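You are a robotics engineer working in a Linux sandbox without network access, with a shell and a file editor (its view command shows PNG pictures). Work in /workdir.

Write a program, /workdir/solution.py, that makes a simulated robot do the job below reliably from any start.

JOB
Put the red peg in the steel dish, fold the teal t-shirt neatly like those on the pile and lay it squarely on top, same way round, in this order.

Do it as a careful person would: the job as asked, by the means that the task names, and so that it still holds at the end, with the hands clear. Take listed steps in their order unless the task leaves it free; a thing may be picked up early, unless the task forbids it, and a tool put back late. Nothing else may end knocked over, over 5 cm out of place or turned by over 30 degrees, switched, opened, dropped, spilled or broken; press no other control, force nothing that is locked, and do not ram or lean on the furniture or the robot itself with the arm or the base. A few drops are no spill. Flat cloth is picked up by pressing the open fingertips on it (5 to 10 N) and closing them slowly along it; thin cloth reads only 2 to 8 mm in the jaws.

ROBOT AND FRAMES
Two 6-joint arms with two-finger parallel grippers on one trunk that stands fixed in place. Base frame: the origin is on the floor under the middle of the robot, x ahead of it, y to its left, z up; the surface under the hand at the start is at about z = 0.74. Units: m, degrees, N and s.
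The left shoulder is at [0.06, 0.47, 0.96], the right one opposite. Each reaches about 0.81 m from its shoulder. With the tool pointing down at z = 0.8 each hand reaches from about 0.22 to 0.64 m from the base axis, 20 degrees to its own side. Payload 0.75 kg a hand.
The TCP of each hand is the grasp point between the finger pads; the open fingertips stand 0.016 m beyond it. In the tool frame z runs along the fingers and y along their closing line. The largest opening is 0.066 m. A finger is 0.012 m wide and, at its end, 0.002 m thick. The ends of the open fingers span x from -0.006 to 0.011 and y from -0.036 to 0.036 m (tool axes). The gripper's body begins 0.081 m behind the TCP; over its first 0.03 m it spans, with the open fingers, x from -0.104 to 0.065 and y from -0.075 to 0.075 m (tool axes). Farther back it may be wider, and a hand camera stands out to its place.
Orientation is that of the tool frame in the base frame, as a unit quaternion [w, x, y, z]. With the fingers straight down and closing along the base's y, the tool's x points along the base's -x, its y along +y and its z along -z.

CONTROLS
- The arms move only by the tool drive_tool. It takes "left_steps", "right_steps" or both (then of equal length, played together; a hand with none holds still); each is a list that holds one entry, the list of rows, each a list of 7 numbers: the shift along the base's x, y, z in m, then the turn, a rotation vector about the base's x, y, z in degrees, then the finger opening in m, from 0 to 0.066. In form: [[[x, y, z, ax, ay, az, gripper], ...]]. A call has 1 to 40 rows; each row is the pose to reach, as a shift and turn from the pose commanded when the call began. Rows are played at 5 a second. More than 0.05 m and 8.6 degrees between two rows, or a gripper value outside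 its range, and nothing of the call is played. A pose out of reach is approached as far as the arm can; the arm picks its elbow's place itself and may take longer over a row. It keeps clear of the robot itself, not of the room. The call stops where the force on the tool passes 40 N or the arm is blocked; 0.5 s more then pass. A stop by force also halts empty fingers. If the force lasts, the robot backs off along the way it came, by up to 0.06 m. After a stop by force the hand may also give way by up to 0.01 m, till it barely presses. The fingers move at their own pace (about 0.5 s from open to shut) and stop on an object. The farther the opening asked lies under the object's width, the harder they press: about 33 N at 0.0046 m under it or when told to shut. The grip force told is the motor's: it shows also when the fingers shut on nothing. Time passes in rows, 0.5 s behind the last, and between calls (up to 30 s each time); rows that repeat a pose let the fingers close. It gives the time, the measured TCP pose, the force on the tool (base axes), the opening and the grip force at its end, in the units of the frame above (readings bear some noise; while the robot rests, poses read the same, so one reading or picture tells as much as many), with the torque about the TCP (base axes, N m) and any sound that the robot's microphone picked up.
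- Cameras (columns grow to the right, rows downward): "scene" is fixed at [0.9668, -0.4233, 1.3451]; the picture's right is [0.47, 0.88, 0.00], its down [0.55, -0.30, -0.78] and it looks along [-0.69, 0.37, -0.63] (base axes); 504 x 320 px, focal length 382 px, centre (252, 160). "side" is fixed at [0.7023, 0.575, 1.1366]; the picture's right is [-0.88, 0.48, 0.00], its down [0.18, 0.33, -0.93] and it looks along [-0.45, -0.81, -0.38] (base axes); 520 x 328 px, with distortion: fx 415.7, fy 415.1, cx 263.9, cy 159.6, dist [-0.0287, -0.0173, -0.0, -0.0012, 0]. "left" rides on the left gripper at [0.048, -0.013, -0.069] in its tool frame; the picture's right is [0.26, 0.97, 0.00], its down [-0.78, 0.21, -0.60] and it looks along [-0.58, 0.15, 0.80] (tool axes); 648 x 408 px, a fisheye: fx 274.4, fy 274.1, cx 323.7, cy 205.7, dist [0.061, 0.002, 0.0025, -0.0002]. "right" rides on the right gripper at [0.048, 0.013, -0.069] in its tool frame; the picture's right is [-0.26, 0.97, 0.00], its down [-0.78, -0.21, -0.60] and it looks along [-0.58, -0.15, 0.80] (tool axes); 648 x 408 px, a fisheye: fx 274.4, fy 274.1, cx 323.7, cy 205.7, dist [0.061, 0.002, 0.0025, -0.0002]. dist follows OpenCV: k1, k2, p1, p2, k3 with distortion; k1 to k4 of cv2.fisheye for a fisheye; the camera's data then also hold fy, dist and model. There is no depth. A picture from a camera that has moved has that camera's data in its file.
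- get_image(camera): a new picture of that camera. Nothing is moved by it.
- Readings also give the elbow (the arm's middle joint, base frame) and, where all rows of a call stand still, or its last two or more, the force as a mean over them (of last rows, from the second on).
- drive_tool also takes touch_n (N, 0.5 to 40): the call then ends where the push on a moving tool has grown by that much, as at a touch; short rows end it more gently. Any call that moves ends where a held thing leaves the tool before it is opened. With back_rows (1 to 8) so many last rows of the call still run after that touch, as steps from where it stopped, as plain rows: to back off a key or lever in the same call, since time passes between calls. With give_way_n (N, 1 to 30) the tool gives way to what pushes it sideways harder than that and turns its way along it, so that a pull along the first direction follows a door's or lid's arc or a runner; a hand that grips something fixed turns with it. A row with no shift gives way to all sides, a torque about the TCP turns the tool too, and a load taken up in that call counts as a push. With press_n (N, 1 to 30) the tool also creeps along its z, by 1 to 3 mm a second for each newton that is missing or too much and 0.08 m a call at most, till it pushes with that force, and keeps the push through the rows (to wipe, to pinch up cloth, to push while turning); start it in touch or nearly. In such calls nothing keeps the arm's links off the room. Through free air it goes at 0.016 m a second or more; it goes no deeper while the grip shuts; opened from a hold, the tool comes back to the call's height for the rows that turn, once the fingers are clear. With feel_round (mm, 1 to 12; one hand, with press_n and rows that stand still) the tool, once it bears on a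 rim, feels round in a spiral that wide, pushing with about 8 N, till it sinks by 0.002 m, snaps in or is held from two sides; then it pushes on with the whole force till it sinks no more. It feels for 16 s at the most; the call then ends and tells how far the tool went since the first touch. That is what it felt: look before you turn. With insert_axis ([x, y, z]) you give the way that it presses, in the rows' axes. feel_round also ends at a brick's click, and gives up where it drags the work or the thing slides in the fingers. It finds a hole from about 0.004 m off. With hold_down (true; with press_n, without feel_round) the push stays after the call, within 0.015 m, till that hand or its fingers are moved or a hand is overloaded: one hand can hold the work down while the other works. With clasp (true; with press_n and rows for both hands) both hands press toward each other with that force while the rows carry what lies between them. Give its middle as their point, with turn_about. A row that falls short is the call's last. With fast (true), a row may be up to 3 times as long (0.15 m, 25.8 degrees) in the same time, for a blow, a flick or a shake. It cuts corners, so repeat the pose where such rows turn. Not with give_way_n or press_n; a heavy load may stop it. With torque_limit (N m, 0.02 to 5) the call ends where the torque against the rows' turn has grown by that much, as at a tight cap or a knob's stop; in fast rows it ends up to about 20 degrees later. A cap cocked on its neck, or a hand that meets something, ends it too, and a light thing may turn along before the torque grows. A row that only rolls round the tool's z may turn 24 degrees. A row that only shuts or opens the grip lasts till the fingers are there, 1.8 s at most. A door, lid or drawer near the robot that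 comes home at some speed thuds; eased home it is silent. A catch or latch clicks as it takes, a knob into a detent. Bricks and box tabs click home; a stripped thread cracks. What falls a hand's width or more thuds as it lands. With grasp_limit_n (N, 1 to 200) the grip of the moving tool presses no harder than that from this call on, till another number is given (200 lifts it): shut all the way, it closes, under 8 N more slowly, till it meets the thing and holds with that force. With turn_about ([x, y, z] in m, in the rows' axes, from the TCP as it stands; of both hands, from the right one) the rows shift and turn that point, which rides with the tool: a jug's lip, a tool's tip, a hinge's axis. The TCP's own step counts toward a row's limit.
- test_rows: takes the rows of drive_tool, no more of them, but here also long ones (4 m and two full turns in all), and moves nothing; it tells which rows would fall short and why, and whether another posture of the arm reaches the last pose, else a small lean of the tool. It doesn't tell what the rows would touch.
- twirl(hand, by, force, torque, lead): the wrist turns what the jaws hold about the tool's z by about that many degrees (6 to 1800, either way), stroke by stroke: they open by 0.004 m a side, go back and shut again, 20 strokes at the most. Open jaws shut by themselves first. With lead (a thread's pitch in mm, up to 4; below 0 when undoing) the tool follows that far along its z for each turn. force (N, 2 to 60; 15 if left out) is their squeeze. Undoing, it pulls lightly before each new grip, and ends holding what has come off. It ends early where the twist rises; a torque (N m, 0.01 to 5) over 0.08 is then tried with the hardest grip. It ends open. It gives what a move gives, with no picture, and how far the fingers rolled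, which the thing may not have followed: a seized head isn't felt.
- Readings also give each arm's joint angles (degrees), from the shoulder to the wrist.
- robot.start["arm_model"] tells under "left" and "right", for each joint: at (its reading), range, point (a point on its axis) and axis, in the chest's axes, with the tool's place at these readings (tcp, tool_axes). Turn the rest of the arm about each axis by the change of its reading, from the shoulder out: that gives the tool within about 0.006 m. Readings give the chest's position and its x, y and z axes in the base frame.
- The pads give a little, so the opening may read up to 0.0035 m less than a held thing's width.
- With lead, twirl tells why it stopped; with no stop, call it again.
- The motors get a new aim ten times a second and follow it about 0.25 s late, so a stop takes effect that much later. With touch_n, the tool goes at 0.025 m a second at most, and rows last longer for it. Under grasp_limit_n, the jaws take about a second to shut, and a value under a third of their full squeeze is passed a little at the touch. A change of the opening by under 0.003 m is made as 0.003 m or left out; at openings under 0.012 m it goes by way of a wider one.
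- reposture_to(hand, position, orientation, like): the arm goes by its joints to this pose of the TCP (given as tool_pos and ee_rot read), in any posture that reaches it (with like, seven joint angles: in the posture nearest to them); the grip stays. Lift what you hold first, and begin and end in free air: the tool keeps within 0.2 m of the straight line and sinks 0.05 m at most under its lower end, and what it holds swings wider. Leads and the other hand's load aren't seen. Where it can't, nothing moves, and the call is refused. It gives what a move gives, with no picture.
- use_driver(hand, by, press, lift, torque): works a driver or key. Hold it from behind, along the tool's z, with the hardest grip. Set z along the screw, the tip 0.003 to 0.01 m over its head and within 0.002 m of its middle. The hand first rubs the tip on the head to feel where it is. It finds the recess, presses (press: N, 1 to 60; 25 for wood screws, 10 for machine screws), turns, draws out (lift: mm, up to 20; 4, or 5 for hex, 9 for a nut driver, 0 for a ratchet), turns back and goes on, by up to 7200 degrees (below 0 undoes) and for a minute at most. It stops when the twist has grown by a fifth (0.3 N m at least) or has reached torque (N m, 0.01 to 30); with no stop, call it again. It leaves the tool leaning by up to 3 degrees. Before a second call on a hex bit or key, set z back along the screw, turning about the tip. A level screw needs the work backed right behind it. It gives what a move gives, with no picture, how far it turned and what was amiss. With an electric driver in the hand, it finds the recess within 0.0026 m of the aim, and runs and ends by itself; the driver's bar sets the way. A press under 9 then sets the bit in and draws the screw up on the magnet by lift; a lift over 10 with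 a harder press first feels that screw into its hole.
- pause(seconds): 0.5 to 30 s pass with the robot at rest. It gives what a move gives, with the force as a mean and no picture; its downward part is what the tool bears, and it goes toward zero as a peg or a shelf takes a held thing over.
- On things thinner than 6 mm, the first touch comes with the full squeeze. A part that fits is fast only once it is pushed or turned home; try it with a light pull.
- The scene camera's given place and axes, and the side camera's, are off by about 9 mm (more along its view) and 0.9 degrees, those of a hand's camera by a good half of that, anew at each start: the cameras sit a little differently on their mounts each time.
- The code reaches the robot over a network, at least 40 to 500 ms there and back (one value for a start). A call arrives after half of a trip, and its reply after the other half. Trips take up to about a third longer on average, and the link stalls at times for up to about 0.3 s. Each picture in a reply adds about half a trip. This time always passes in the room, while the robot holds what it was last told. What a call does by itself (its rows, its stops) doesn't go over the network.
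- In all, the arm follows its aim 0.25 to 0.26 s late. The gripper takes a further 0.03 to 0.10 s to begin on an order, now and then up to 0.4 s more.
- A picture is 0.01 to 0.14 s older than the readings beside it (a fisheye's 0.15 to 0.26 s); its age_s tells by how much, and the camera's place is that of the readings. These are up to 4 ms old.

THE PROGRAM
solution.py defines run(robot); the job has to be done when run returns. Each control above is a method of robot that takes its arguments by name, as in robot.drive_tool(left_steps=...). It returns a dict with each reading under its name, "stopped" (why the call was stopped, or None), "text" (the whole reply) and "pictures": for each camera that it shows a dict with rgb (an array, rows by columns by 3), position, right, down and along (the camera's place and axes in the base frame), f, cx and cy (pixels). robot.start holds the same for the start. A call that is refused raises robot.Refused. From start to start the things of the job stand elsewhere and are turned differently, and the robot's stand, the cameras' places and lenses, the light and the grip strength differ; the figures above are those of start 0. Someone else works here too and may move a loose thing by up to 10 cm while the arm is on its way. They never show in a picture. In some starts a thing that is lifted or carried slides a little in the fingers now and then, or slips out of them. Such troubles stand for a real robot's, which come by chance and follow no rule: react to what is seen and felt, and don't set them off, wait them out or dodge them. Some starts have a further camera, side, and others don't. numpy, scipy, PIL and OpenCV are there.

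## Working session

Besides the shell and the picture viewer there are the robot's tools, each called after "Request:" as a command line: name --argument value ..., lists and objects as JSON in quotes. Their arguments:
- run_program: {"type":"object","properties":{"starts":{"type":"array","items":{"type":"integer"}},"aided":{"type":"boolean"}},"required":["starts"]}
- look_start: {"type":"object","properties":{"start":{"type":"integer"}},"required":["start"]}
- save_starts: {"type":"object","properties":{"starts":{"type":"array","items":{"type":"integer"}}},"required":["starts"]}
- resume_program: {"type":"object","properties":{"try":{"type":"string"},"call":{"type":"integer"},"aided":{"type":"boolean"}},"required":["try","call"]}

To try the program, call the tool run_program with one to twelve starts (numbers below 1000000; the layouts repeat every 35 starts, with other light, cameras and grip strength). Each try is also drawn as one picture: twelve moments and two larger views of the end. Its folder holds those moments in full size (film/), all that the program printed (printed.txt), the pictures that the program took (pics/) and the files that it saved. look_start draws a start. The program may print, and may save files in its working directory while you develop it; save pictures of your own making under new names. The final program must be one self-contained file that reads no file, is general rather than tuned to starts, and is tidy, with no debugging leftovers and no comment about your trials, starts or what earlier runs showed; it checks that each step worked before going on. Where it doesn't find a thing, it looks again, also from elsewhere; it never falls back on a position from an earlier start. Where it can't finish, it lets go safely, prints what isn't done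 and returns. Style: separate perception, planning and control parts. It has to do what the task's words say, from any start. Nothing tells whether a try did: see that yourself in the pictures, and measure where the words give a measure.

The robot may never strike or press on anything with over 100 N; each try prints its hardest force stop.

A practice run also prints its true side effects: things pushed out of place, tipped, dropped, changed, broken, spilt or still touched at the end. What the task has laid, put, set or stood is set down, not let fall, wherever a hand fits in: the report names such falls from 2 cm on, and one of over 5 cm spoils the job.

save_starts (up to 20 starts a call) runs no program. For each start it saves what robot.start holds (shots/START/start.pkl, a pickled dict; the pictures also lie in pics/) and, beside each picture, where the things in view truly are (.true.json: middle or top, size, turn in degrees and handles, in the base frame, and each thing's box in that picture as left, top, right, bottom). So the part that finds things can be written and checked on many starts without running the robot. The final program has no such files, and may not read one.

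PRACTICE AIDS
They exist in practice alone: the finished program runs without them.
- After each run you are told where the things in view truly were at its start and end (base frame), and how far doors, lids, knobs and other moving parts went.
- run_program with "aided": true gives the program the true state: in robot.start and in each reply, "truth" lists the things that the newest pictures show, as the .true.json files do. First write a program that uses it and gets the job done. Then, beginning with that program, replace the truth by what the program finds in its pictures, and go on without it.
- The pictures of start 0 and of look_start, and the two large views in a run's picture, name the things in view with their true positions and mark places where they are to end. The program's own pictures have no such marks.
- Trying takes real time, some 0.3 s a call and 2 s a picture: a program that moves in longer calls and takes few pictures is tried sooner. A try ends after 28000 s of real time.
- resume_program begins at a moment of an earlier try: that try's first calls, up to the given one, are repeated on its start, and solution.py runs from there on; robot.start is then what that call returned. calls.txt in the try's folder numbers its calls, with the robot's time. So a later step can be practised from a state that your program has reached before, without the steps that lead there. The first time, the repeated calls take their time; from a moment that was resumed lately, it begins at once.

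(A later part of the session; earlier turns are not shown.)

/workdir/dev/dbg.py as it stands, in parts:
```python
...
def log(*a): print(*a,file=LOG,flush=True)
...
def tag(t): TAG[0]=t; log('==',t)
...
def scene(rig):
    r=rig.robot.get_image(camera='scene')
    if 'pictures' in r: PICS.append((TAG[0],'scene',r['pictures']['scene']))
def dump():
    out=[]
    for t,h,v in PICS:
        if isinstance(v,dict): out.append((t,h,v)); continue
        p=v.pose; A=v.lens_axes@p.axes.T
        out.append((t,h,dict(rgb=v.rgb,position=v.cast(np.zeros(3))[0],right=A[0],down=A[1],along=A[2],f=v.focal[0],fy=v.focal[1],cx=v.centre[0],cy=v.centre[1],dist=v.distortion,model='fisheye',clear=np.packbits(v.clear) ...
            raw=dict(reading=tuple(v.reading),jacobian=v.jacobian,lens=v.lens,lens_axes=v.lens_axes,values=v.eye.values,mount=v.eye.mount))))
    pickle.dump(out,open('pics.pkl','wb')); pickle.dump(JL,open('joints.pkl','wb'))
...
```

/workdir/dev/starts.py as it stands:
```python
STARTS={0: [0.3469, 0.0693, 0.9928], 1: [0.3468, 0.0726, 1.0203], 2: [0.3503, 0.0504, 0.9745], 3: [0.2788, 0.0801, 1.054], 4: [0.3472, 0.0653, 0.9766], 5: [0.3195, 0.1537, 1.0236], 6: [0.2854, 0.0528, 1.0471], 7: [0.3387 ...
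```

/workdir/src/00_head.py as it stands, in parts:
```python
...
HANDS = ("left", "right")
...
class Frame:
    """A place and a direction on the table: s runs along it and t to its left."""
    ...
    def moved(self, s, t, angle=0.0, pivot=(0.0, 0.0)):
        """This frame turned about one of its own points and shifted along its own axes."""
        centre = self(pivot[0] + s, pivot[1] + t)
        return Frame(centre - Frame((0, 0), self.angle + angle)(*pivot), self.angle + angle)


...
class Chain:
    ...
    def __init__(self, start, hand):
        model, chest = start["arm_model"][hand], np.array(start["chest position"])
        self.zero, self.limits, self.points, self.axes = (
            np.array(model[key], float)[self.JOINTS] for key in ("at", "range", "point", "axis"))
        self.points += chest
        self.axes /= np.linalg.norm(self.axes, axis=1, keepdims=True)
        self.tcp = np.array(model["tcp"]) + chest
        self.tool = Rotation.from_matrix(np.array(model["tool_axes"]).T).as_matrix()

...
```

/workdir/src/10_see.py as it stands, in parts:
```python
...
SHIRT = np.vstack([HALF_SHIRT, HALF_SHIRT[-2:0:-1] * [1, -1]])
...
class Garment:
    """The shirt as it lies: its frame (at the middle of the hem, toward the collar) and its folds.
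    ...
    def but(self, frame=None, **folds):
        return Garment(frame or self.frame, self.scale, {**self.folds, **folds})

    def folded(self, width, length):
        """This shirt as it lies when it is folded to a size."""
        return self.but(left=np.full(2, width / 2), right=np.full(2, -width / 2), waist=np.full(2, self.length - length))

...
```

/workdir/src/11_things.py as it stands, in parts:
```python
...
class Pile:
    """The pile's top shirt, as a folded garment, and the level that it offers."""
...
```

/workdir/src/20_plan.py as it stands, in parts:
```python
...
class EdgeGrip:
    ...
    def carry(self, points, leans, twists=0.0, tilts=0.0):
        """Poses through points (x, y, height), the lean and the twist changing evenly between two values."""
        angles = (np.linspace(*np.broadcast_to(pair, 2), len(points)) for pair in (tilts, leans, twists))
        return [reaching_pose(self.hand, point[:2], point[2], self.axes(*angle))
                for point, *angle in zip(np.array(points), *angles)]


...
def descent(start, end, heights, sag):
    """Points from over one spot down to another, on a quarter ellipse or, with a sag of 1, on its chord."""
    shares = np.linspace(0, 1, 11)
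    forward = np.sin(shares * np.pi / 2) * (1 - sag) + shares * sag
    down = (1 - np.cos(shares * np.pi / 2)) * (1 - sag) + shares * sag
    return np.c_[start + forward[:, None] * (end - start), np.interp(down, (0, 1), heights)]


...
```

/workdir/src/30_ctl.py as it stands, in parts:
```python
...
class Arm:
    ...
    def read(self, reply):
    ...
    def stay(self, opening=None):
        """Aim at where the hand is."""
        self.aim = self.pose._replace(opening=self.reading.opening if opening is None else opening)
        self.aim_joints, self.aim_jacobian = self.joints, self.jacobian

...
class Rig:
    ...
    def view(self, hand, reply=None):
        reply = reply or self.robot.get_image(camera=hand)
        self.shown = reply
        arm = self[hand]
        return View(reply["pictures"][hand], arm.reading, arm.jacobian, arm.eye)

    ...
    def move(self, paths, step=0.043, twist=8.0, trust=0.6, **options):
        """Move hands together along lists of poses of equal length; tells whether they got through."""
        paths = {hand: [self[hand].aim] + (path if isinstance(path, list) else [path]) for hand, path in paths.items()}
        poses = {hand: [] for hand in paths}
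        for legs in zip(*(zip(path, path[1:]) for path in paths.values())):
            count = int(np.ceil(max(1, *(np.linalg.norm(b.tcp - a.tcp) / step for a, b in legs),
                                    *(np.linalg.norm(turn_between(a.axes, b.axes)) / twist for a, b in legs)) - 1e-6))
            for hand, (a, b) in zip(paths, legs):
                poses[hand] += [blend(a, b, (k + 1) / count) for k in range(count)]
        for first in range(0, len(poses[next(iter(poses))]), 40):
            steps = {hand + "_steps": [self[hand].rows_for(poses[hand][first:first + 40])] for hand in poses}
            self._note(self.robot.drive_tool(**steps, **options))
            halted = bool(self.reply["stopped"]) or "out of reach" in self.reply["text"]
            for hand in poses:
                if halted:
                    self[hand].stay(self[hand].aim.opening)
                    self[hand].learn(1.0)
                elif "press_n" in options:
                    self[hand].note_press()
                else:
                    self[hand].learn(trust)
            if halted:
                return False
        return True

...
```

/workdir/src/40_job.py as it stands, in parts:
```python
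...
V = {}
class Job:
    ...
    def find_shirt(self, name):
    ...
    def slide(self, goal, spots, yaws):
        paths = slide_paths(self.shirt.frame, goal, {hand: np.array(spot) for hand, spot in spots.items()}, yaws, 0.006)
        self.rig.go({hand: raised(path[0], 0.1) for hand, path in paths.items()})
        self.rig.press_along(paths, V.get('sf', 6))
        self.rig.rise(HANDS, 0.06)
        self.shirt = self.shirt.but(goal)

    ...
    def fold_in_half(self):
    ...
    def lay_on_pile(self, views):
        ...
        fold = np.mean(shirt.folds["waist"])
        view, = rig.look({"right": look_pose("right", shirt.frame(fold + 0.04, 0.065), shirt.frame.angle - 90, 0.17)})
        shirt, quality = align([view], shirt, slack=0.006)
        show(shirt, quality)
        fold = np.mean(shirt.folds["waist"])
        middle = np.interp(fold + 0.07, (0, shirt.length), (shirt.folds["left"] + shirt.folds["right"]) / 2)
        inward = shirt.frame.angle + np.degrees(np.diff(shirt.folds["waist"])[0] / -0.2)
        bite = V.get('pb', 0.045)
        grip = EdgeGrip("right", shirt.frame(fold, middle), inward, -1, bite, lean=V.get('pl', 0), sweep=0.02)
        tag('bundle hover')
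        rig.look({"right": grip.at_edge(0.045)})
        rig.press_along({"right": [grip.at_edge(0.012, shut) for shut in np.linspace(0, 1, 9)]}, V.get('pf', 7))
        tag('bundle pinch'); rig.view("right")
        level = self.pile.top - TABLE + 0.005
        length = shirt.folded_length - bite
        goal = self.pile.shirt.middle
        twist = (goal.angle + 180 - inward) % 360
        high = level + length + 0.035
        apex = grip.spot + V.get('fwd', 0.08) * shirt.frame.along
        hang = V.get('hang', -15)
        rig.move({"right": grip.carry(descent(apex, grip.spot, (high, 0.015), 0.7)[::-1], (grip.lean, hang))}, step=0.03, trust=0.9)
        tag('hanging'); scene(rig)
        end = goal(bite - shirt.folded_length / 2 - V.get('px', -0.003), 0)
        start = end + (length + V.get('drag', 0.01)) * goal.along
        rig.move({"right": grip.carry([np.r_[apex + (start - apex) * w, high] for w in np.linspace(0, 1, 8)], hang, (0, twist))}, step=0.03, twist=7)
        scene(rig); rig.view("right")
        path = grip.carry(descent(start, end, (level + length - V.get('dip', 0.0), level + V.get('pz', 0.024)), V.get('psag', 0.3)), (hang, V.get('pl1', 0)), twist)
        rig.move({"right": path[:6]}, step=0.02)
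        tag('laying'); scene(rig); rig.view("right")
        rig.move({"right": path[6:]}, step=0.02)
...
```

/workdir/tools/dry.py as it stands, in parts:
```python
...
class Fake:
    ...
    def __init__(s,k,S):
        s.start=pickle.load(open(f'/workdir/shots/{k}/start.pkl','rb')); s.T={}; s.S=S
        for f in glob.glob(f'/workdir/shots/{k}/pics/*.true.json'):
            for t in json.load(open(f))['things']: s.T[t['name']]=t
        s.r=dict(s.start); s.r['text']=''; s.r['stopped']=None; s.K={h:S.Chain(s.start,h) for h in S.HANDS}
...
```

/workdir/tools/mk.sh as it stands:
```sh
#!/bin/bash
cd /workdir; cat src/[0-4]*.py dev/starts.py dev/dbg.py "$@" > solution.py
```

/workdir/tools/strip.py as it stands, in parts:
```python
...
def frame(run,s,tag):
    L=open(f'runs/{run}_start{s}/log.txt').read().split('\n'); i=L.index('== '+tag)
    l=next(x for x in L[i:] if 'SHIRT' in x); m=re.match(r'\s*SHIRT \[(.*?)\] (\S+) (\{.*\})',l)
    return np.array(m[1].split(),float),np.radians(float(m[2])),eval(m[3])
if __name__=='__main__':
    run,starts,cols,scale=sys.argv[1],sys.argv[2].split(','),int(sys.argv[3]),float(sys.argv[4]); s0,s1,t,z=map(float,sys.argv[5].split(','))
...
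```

View /workdir/viz/m2.png

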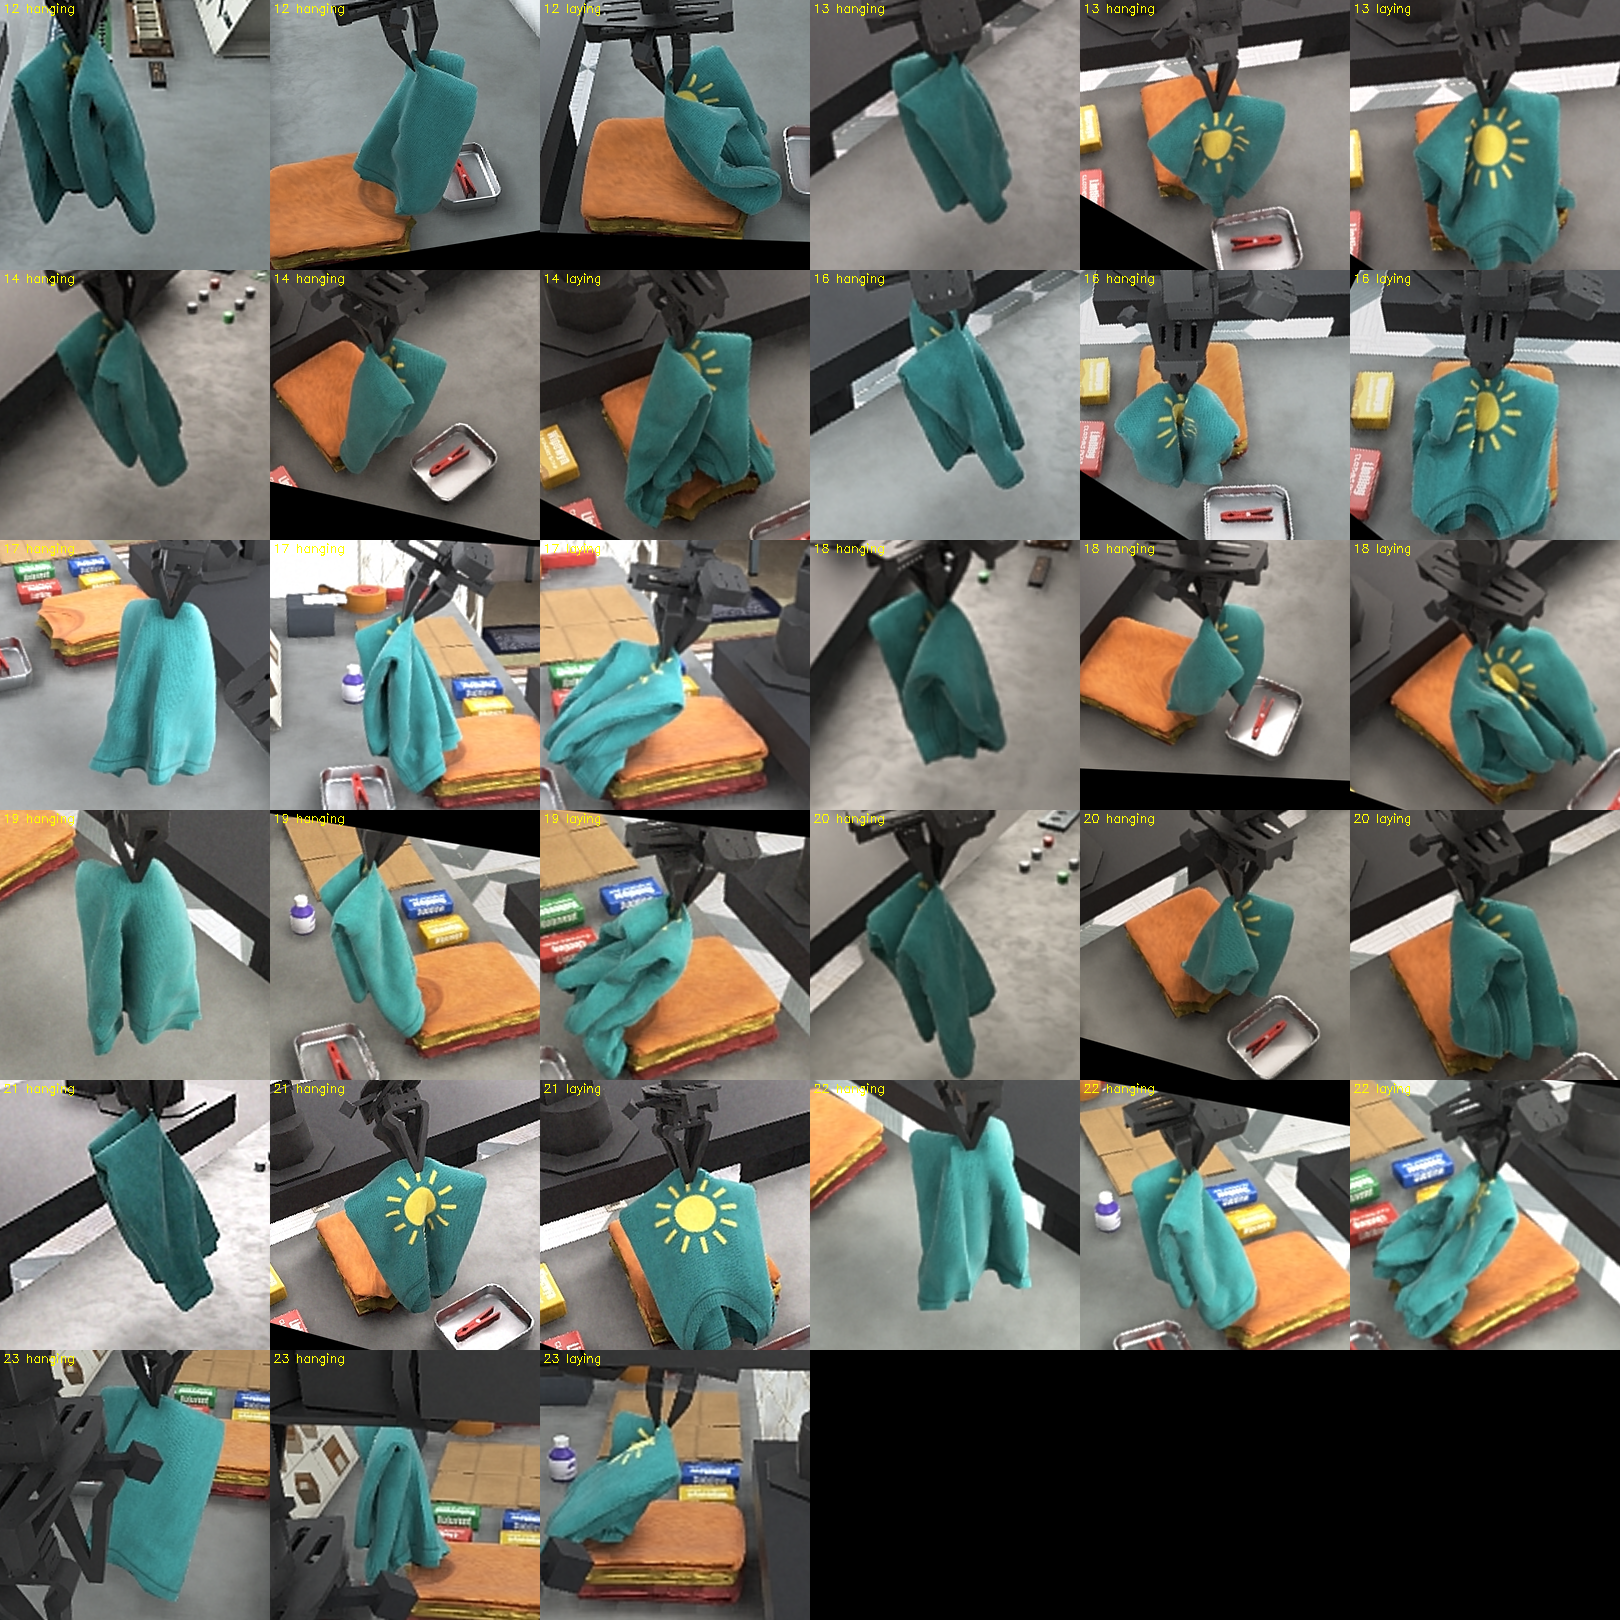

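View /workdir/viz/m1.png

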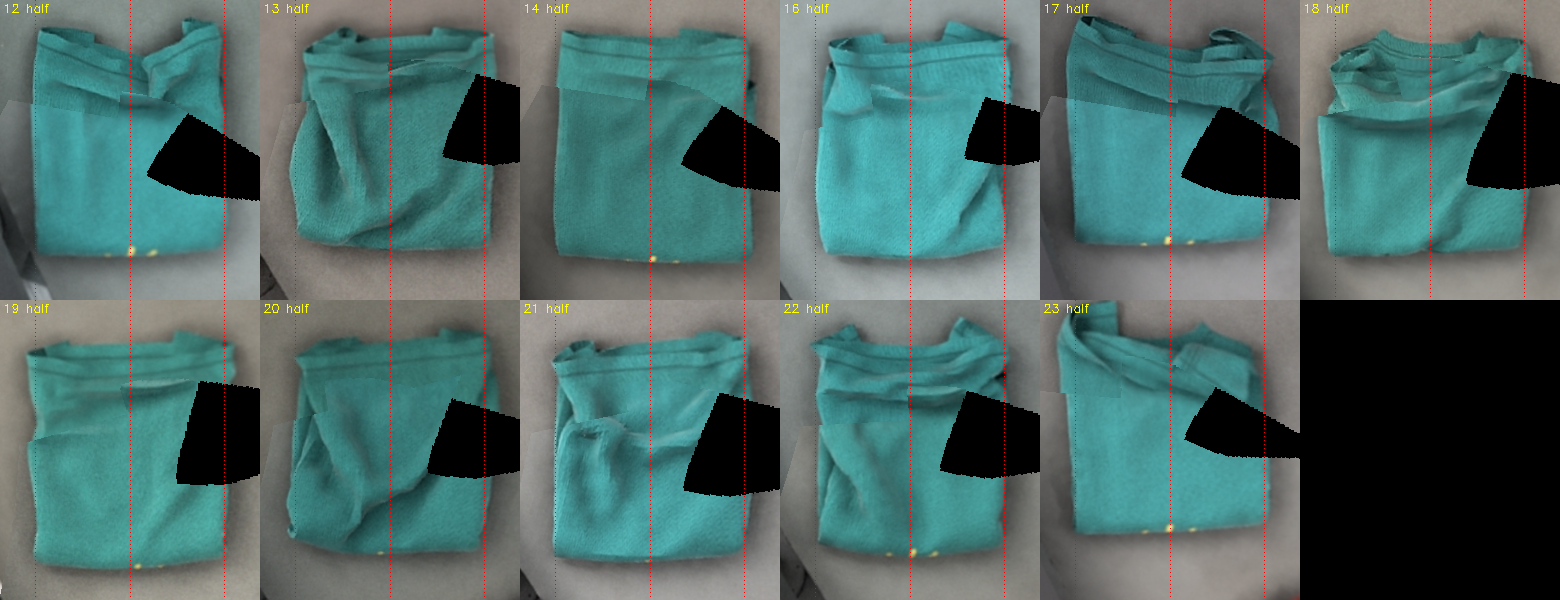

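```bash
cd /workdir && cat > tools/moment.py <<'EOF'
import sys,re
# moment.py run_start tag : number of the last drive call before that tag
def moment(r,tag):
    L=open(f'/workdir/runs/{r}/log.txt').read().split('\n'); i=L.index('== '+tag)
    t=float(next(re.match(r't=(\S+)',l)[1] for l in L[i::-1] if l.startswith('t=')))
    C=[l.split() for l in open(f'/workdir/runs/{r}/calls.txt')]
    c=min((c for c in C if c[3]=='drive_tool'),key=lambda c:abs(float(c[1])-t)); return int(c[0]),t
if __name__=='__main__':
    for r in sys.argv[2:]: print(r,moment(r,sys.argv[1]))
EOF
python3 tools/moment.py half 014_start14 014_start19 014_start12 013_start0 013_start1 013_start11
cat > dev/res.py <<'EOF'
import os,re,json,glob,sys
def restore(robot):
    """Take the next entry of the queue whose moment has this clock."""
    me=os.path.basename(os.getcwd())
    for f in sorted(glob.glob('/workdir/queue/*.json')):
        q=json.load(open(f))
        if abs(q['t']-robot.start['clock'])<0.3:
            try: os.rename(f,f+'.'+me)
            except OSError: continue
            break
    else: raise SystemExit('no entry')
    V.update(q['v']); log(q); print(q['run'],q['v']); k=int(q['run'].split('start')[1].split('_')[0])
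    st=dict(pickle.load(open(f'/workdir/shots/{k}/start.pkl','rb'))); first=dict(st); st.update(robot.start); st['chest position']=first['chest position']; st['arm_model']=first['arm_model']
    class R:
        start=st
        def __getattr__(s,n): return getattr(robot,n)
    j=Job(R())
    for t,h,p in pickle.load(open(f"/workdir/runs/{q['run']}/pics.pkl",'rb')):
        if t=='side': side=True
        if h in HANDS: j.rig[h].eye.values=p['raw']['values']; j.rig[h].eye.mount=p['raw']['mount']
    for h in HANDS: j.rig[h].stay()
    L=open(f"/workdir/runs/{q['run']}/log.txt").read().split('\n'); i=L.index('== '+q['tag'])
    m=re.match(r'\s*SHIRT \[(.*?)\] (\S+) (\{.*\})',next(l for l in L[i:] if 'SHIRT' in l))
    j.shirt=Garment(Frame(np.array(m[1].split(),float),float(m[2])),1.0,{a:np.array(b) for a,b in eval(m[3]).items()})
    l=[l for l in L if 'THINGS' in l][-1]; p=eval(l.split('pile ')[1].replace('array','np.array'))
    g=Garment(None,1.0).folded(p[1][0],p[1][1]); j.pile=Pile(g.but(Frame(p[0][0],p[0][1]).moved(p[1][1]/2-g.length,0)),0.797)
    return j,q
def main(robot):
    j,q=restore(robot); t0=time.time()
    views=j.find_shirt(q['tag'])
    if q['tag']=='strip': j.fold_in_half(); views=j.find_shirt('half')
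    j.lay_on_pile(views); print('real',round(time.time()-t0))
EOF
cat > tools/q.py <<'EOF'
import sys,json,os,time; sys.path.insert(0,'/workdir/tools'); from moment import moment
# q.py tag run 'dict(...)' 'dict(...)' ...
os.makedirs('/workdir/queue',exist_ok=True); c,t=moment(sys.argv[2],sys.argv[1])
for v in sys.argv[3:]: json.dump(dict(run=sys.argv[2],tag=sys.argv[1],t=t,v=eval('dict('+v+')')),open(f'/workdir/queue/{time.time_ns()}.json','w'))
print(sys.argv[2],'call',c)
EOF
python3 - <<'EOF'
def sub(f,a,b,n=1):
    s=open(f).read(); assert s.count(a)>=1,(f,a); open(f,'w').write(s.replace(a,b) if n==0 else s.replace(a,b,n))
J='/workdir/src/40_job.py'
sub(J,'shirt.frame(fold, middle), inward','shirt.frame(fold, middle + V.get("pt", 0.0)), inward')
sub(J,'''        rig.move({"right": grip.carry(descent(apex, grip.spot, (high, 0.015), 0.7)[::-1], (grip.lean, hang))}, step=0.03, trust=0.9)''',
'''        points = descent(apex, grip.spot, (high, 0.015), V.get('lsag', 0.7))[::-1]
        n = V.get('ln', 11)
        rig.move({"right": grip.carry(points[:n], (grip.lean, hang)) + grip.carry(points[n:], hang)}, step=0.03, trust=0.9)''')
sub(J,'''        tag('hanging'); scene(rig)''','''        tag('hanging'); scene(rig); rig.view("right")''')
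EOF
tools/mk.sh dev/res.py; python3 tools/q.py half 014_start14 "hang=-35,pb=0.05,dip=0.02,drag=0.03,pt=0.008" ; python3 tools/q.py half 014_start19 "hang=-35,pb=0.05,dip=0.02,drag=0.03,ln=5,fwd=0.11,lsag=1.4";  python3 tools/q.py half 013_start0 "hang=-30,pb=0.05,dip=0.02,drag=0.03"
```

```text
014_start14 (110, 162.8)
014_start19 (110, 191.6)
014_start12 (110, 166.7)
013_start0 (110, 200.9)
013_start1 (110, 159.9)
013_start11 (110, 169.8)
014_start14 call 110
014_start19 call 110
013_start0 call 110
```

```bash
cd /workdir; ls queue; cat dev/res.py; cat tools/q.py; ls runs | tail -30
```

```text
1798079778711368234.json
1798079778733060819.json
1798079778753958104.json
import os,re,json,glob,sys
def restore(robot):
    """Take the next entry of the queue whose moment has this clock."""
    me=os.path.basename(os.getcwd())
    for f in sorted(glob.glob('/workdir/queue/*.json')):
        q=json.load(open(f))
        if abs(q['t']-robot.start['clock'])<0.3:
            try: os.rename(f,f+'.'+me)
            except OSError: continue
            break
    else: raise SystemExit('no entry')
    V.update(q['v']); log(q); print(q['run'],q['v']); k=int(q['run'].split('start')[1].split('_')[0])
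    st=dict(pickle.load(open(f'/workdir/shots/{k}/start.pkl','rb'))); first=dict(st); st.update(robot.start); st['chest position']=first['chest position']; st['arm_model']=first['arm_model']
    class R:
        start=st
        def __getattr__(s,n): return getattr(robot,n)
    j=Job(R())
    for t,h,p in pickle.load(open(f"/workdir/runs/{q['run']}/pics.pkl",'rb')):
        if t=='side': side=True
        if h in HANDS: j.rig[h].eye.values=p['raw']['values']; j.rig[h].eye.mount=p['raw']['mount']
    for h in HANDS: j.rig[h].stay()
    L=open(f"/workdir/runs/{q['run']}/log.txt").read().split('\n'); i=L.index('== '+q['tag'])
    m=re.match(r'\s*SHIRT \[(.*?)\] (\S+) (\{.*\})',next(l for l in L[i:] if 'SHIRT' in l))
    j.shirt=Garment(Frame(np.array(m[1].split(),float),float(m[2])),1.0,{a:np.array(b) for a,b in eval(m[3]).items()})
    l=[l for l in L if 'THINGS' in l][-1]; p=eval(l.split('pile ')[1].replace('array','np.array'))
    g=Garment(None,1.0).folded(p[1][0],p[1][1]); j.pile=Pile(g.but(Frame(p[0][0],p[0][1]).moved(p[1][1]/2-g.length,0)),0.797)
    return j,q
def main(robot):
    j,q=restore(robot); t0=time.time()
    views=j.find_shirt(q['tag'])
    if q['tag']=='strip': j.fold_in_half(); views=j.find_shirt('half')
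    j.lay_on_pile(views); print('real',round(time.time()-t0))
import sys,json,os,time; sys.path.insert(0,'/workdir/tools'); from moment import moment
# q.py tag run 'dict(...)' 'dict(...)' ...
os.makedirs('/workdir/queue',exist_ok=True); c,t=moment(sys.argv[2],sys.argv[1])
for v in sys.argv[3:]: json.dump(dict(run=sys.argv[2],tag=sys.argv[1],t=t,v=eval('dict('+v+')')),open(f'/workdir/queue/{time.time_ns()}.json','w'))
print(sys.argv[2],'call',c)
012_start4
012_start5
012_start6
012_start7
012_start8
012_start9
013_start0
013_start1
013_start10
013_start11
013_start2
013_start3
013_start4
013_start5
013_start6
013_start7
013_start8
013_start9
014_start12
014_start13
014_start14
014_start15
014_start16
014_start17
014_start18
014_start19
014_start20
014_start21
014_start22
014_start23
```

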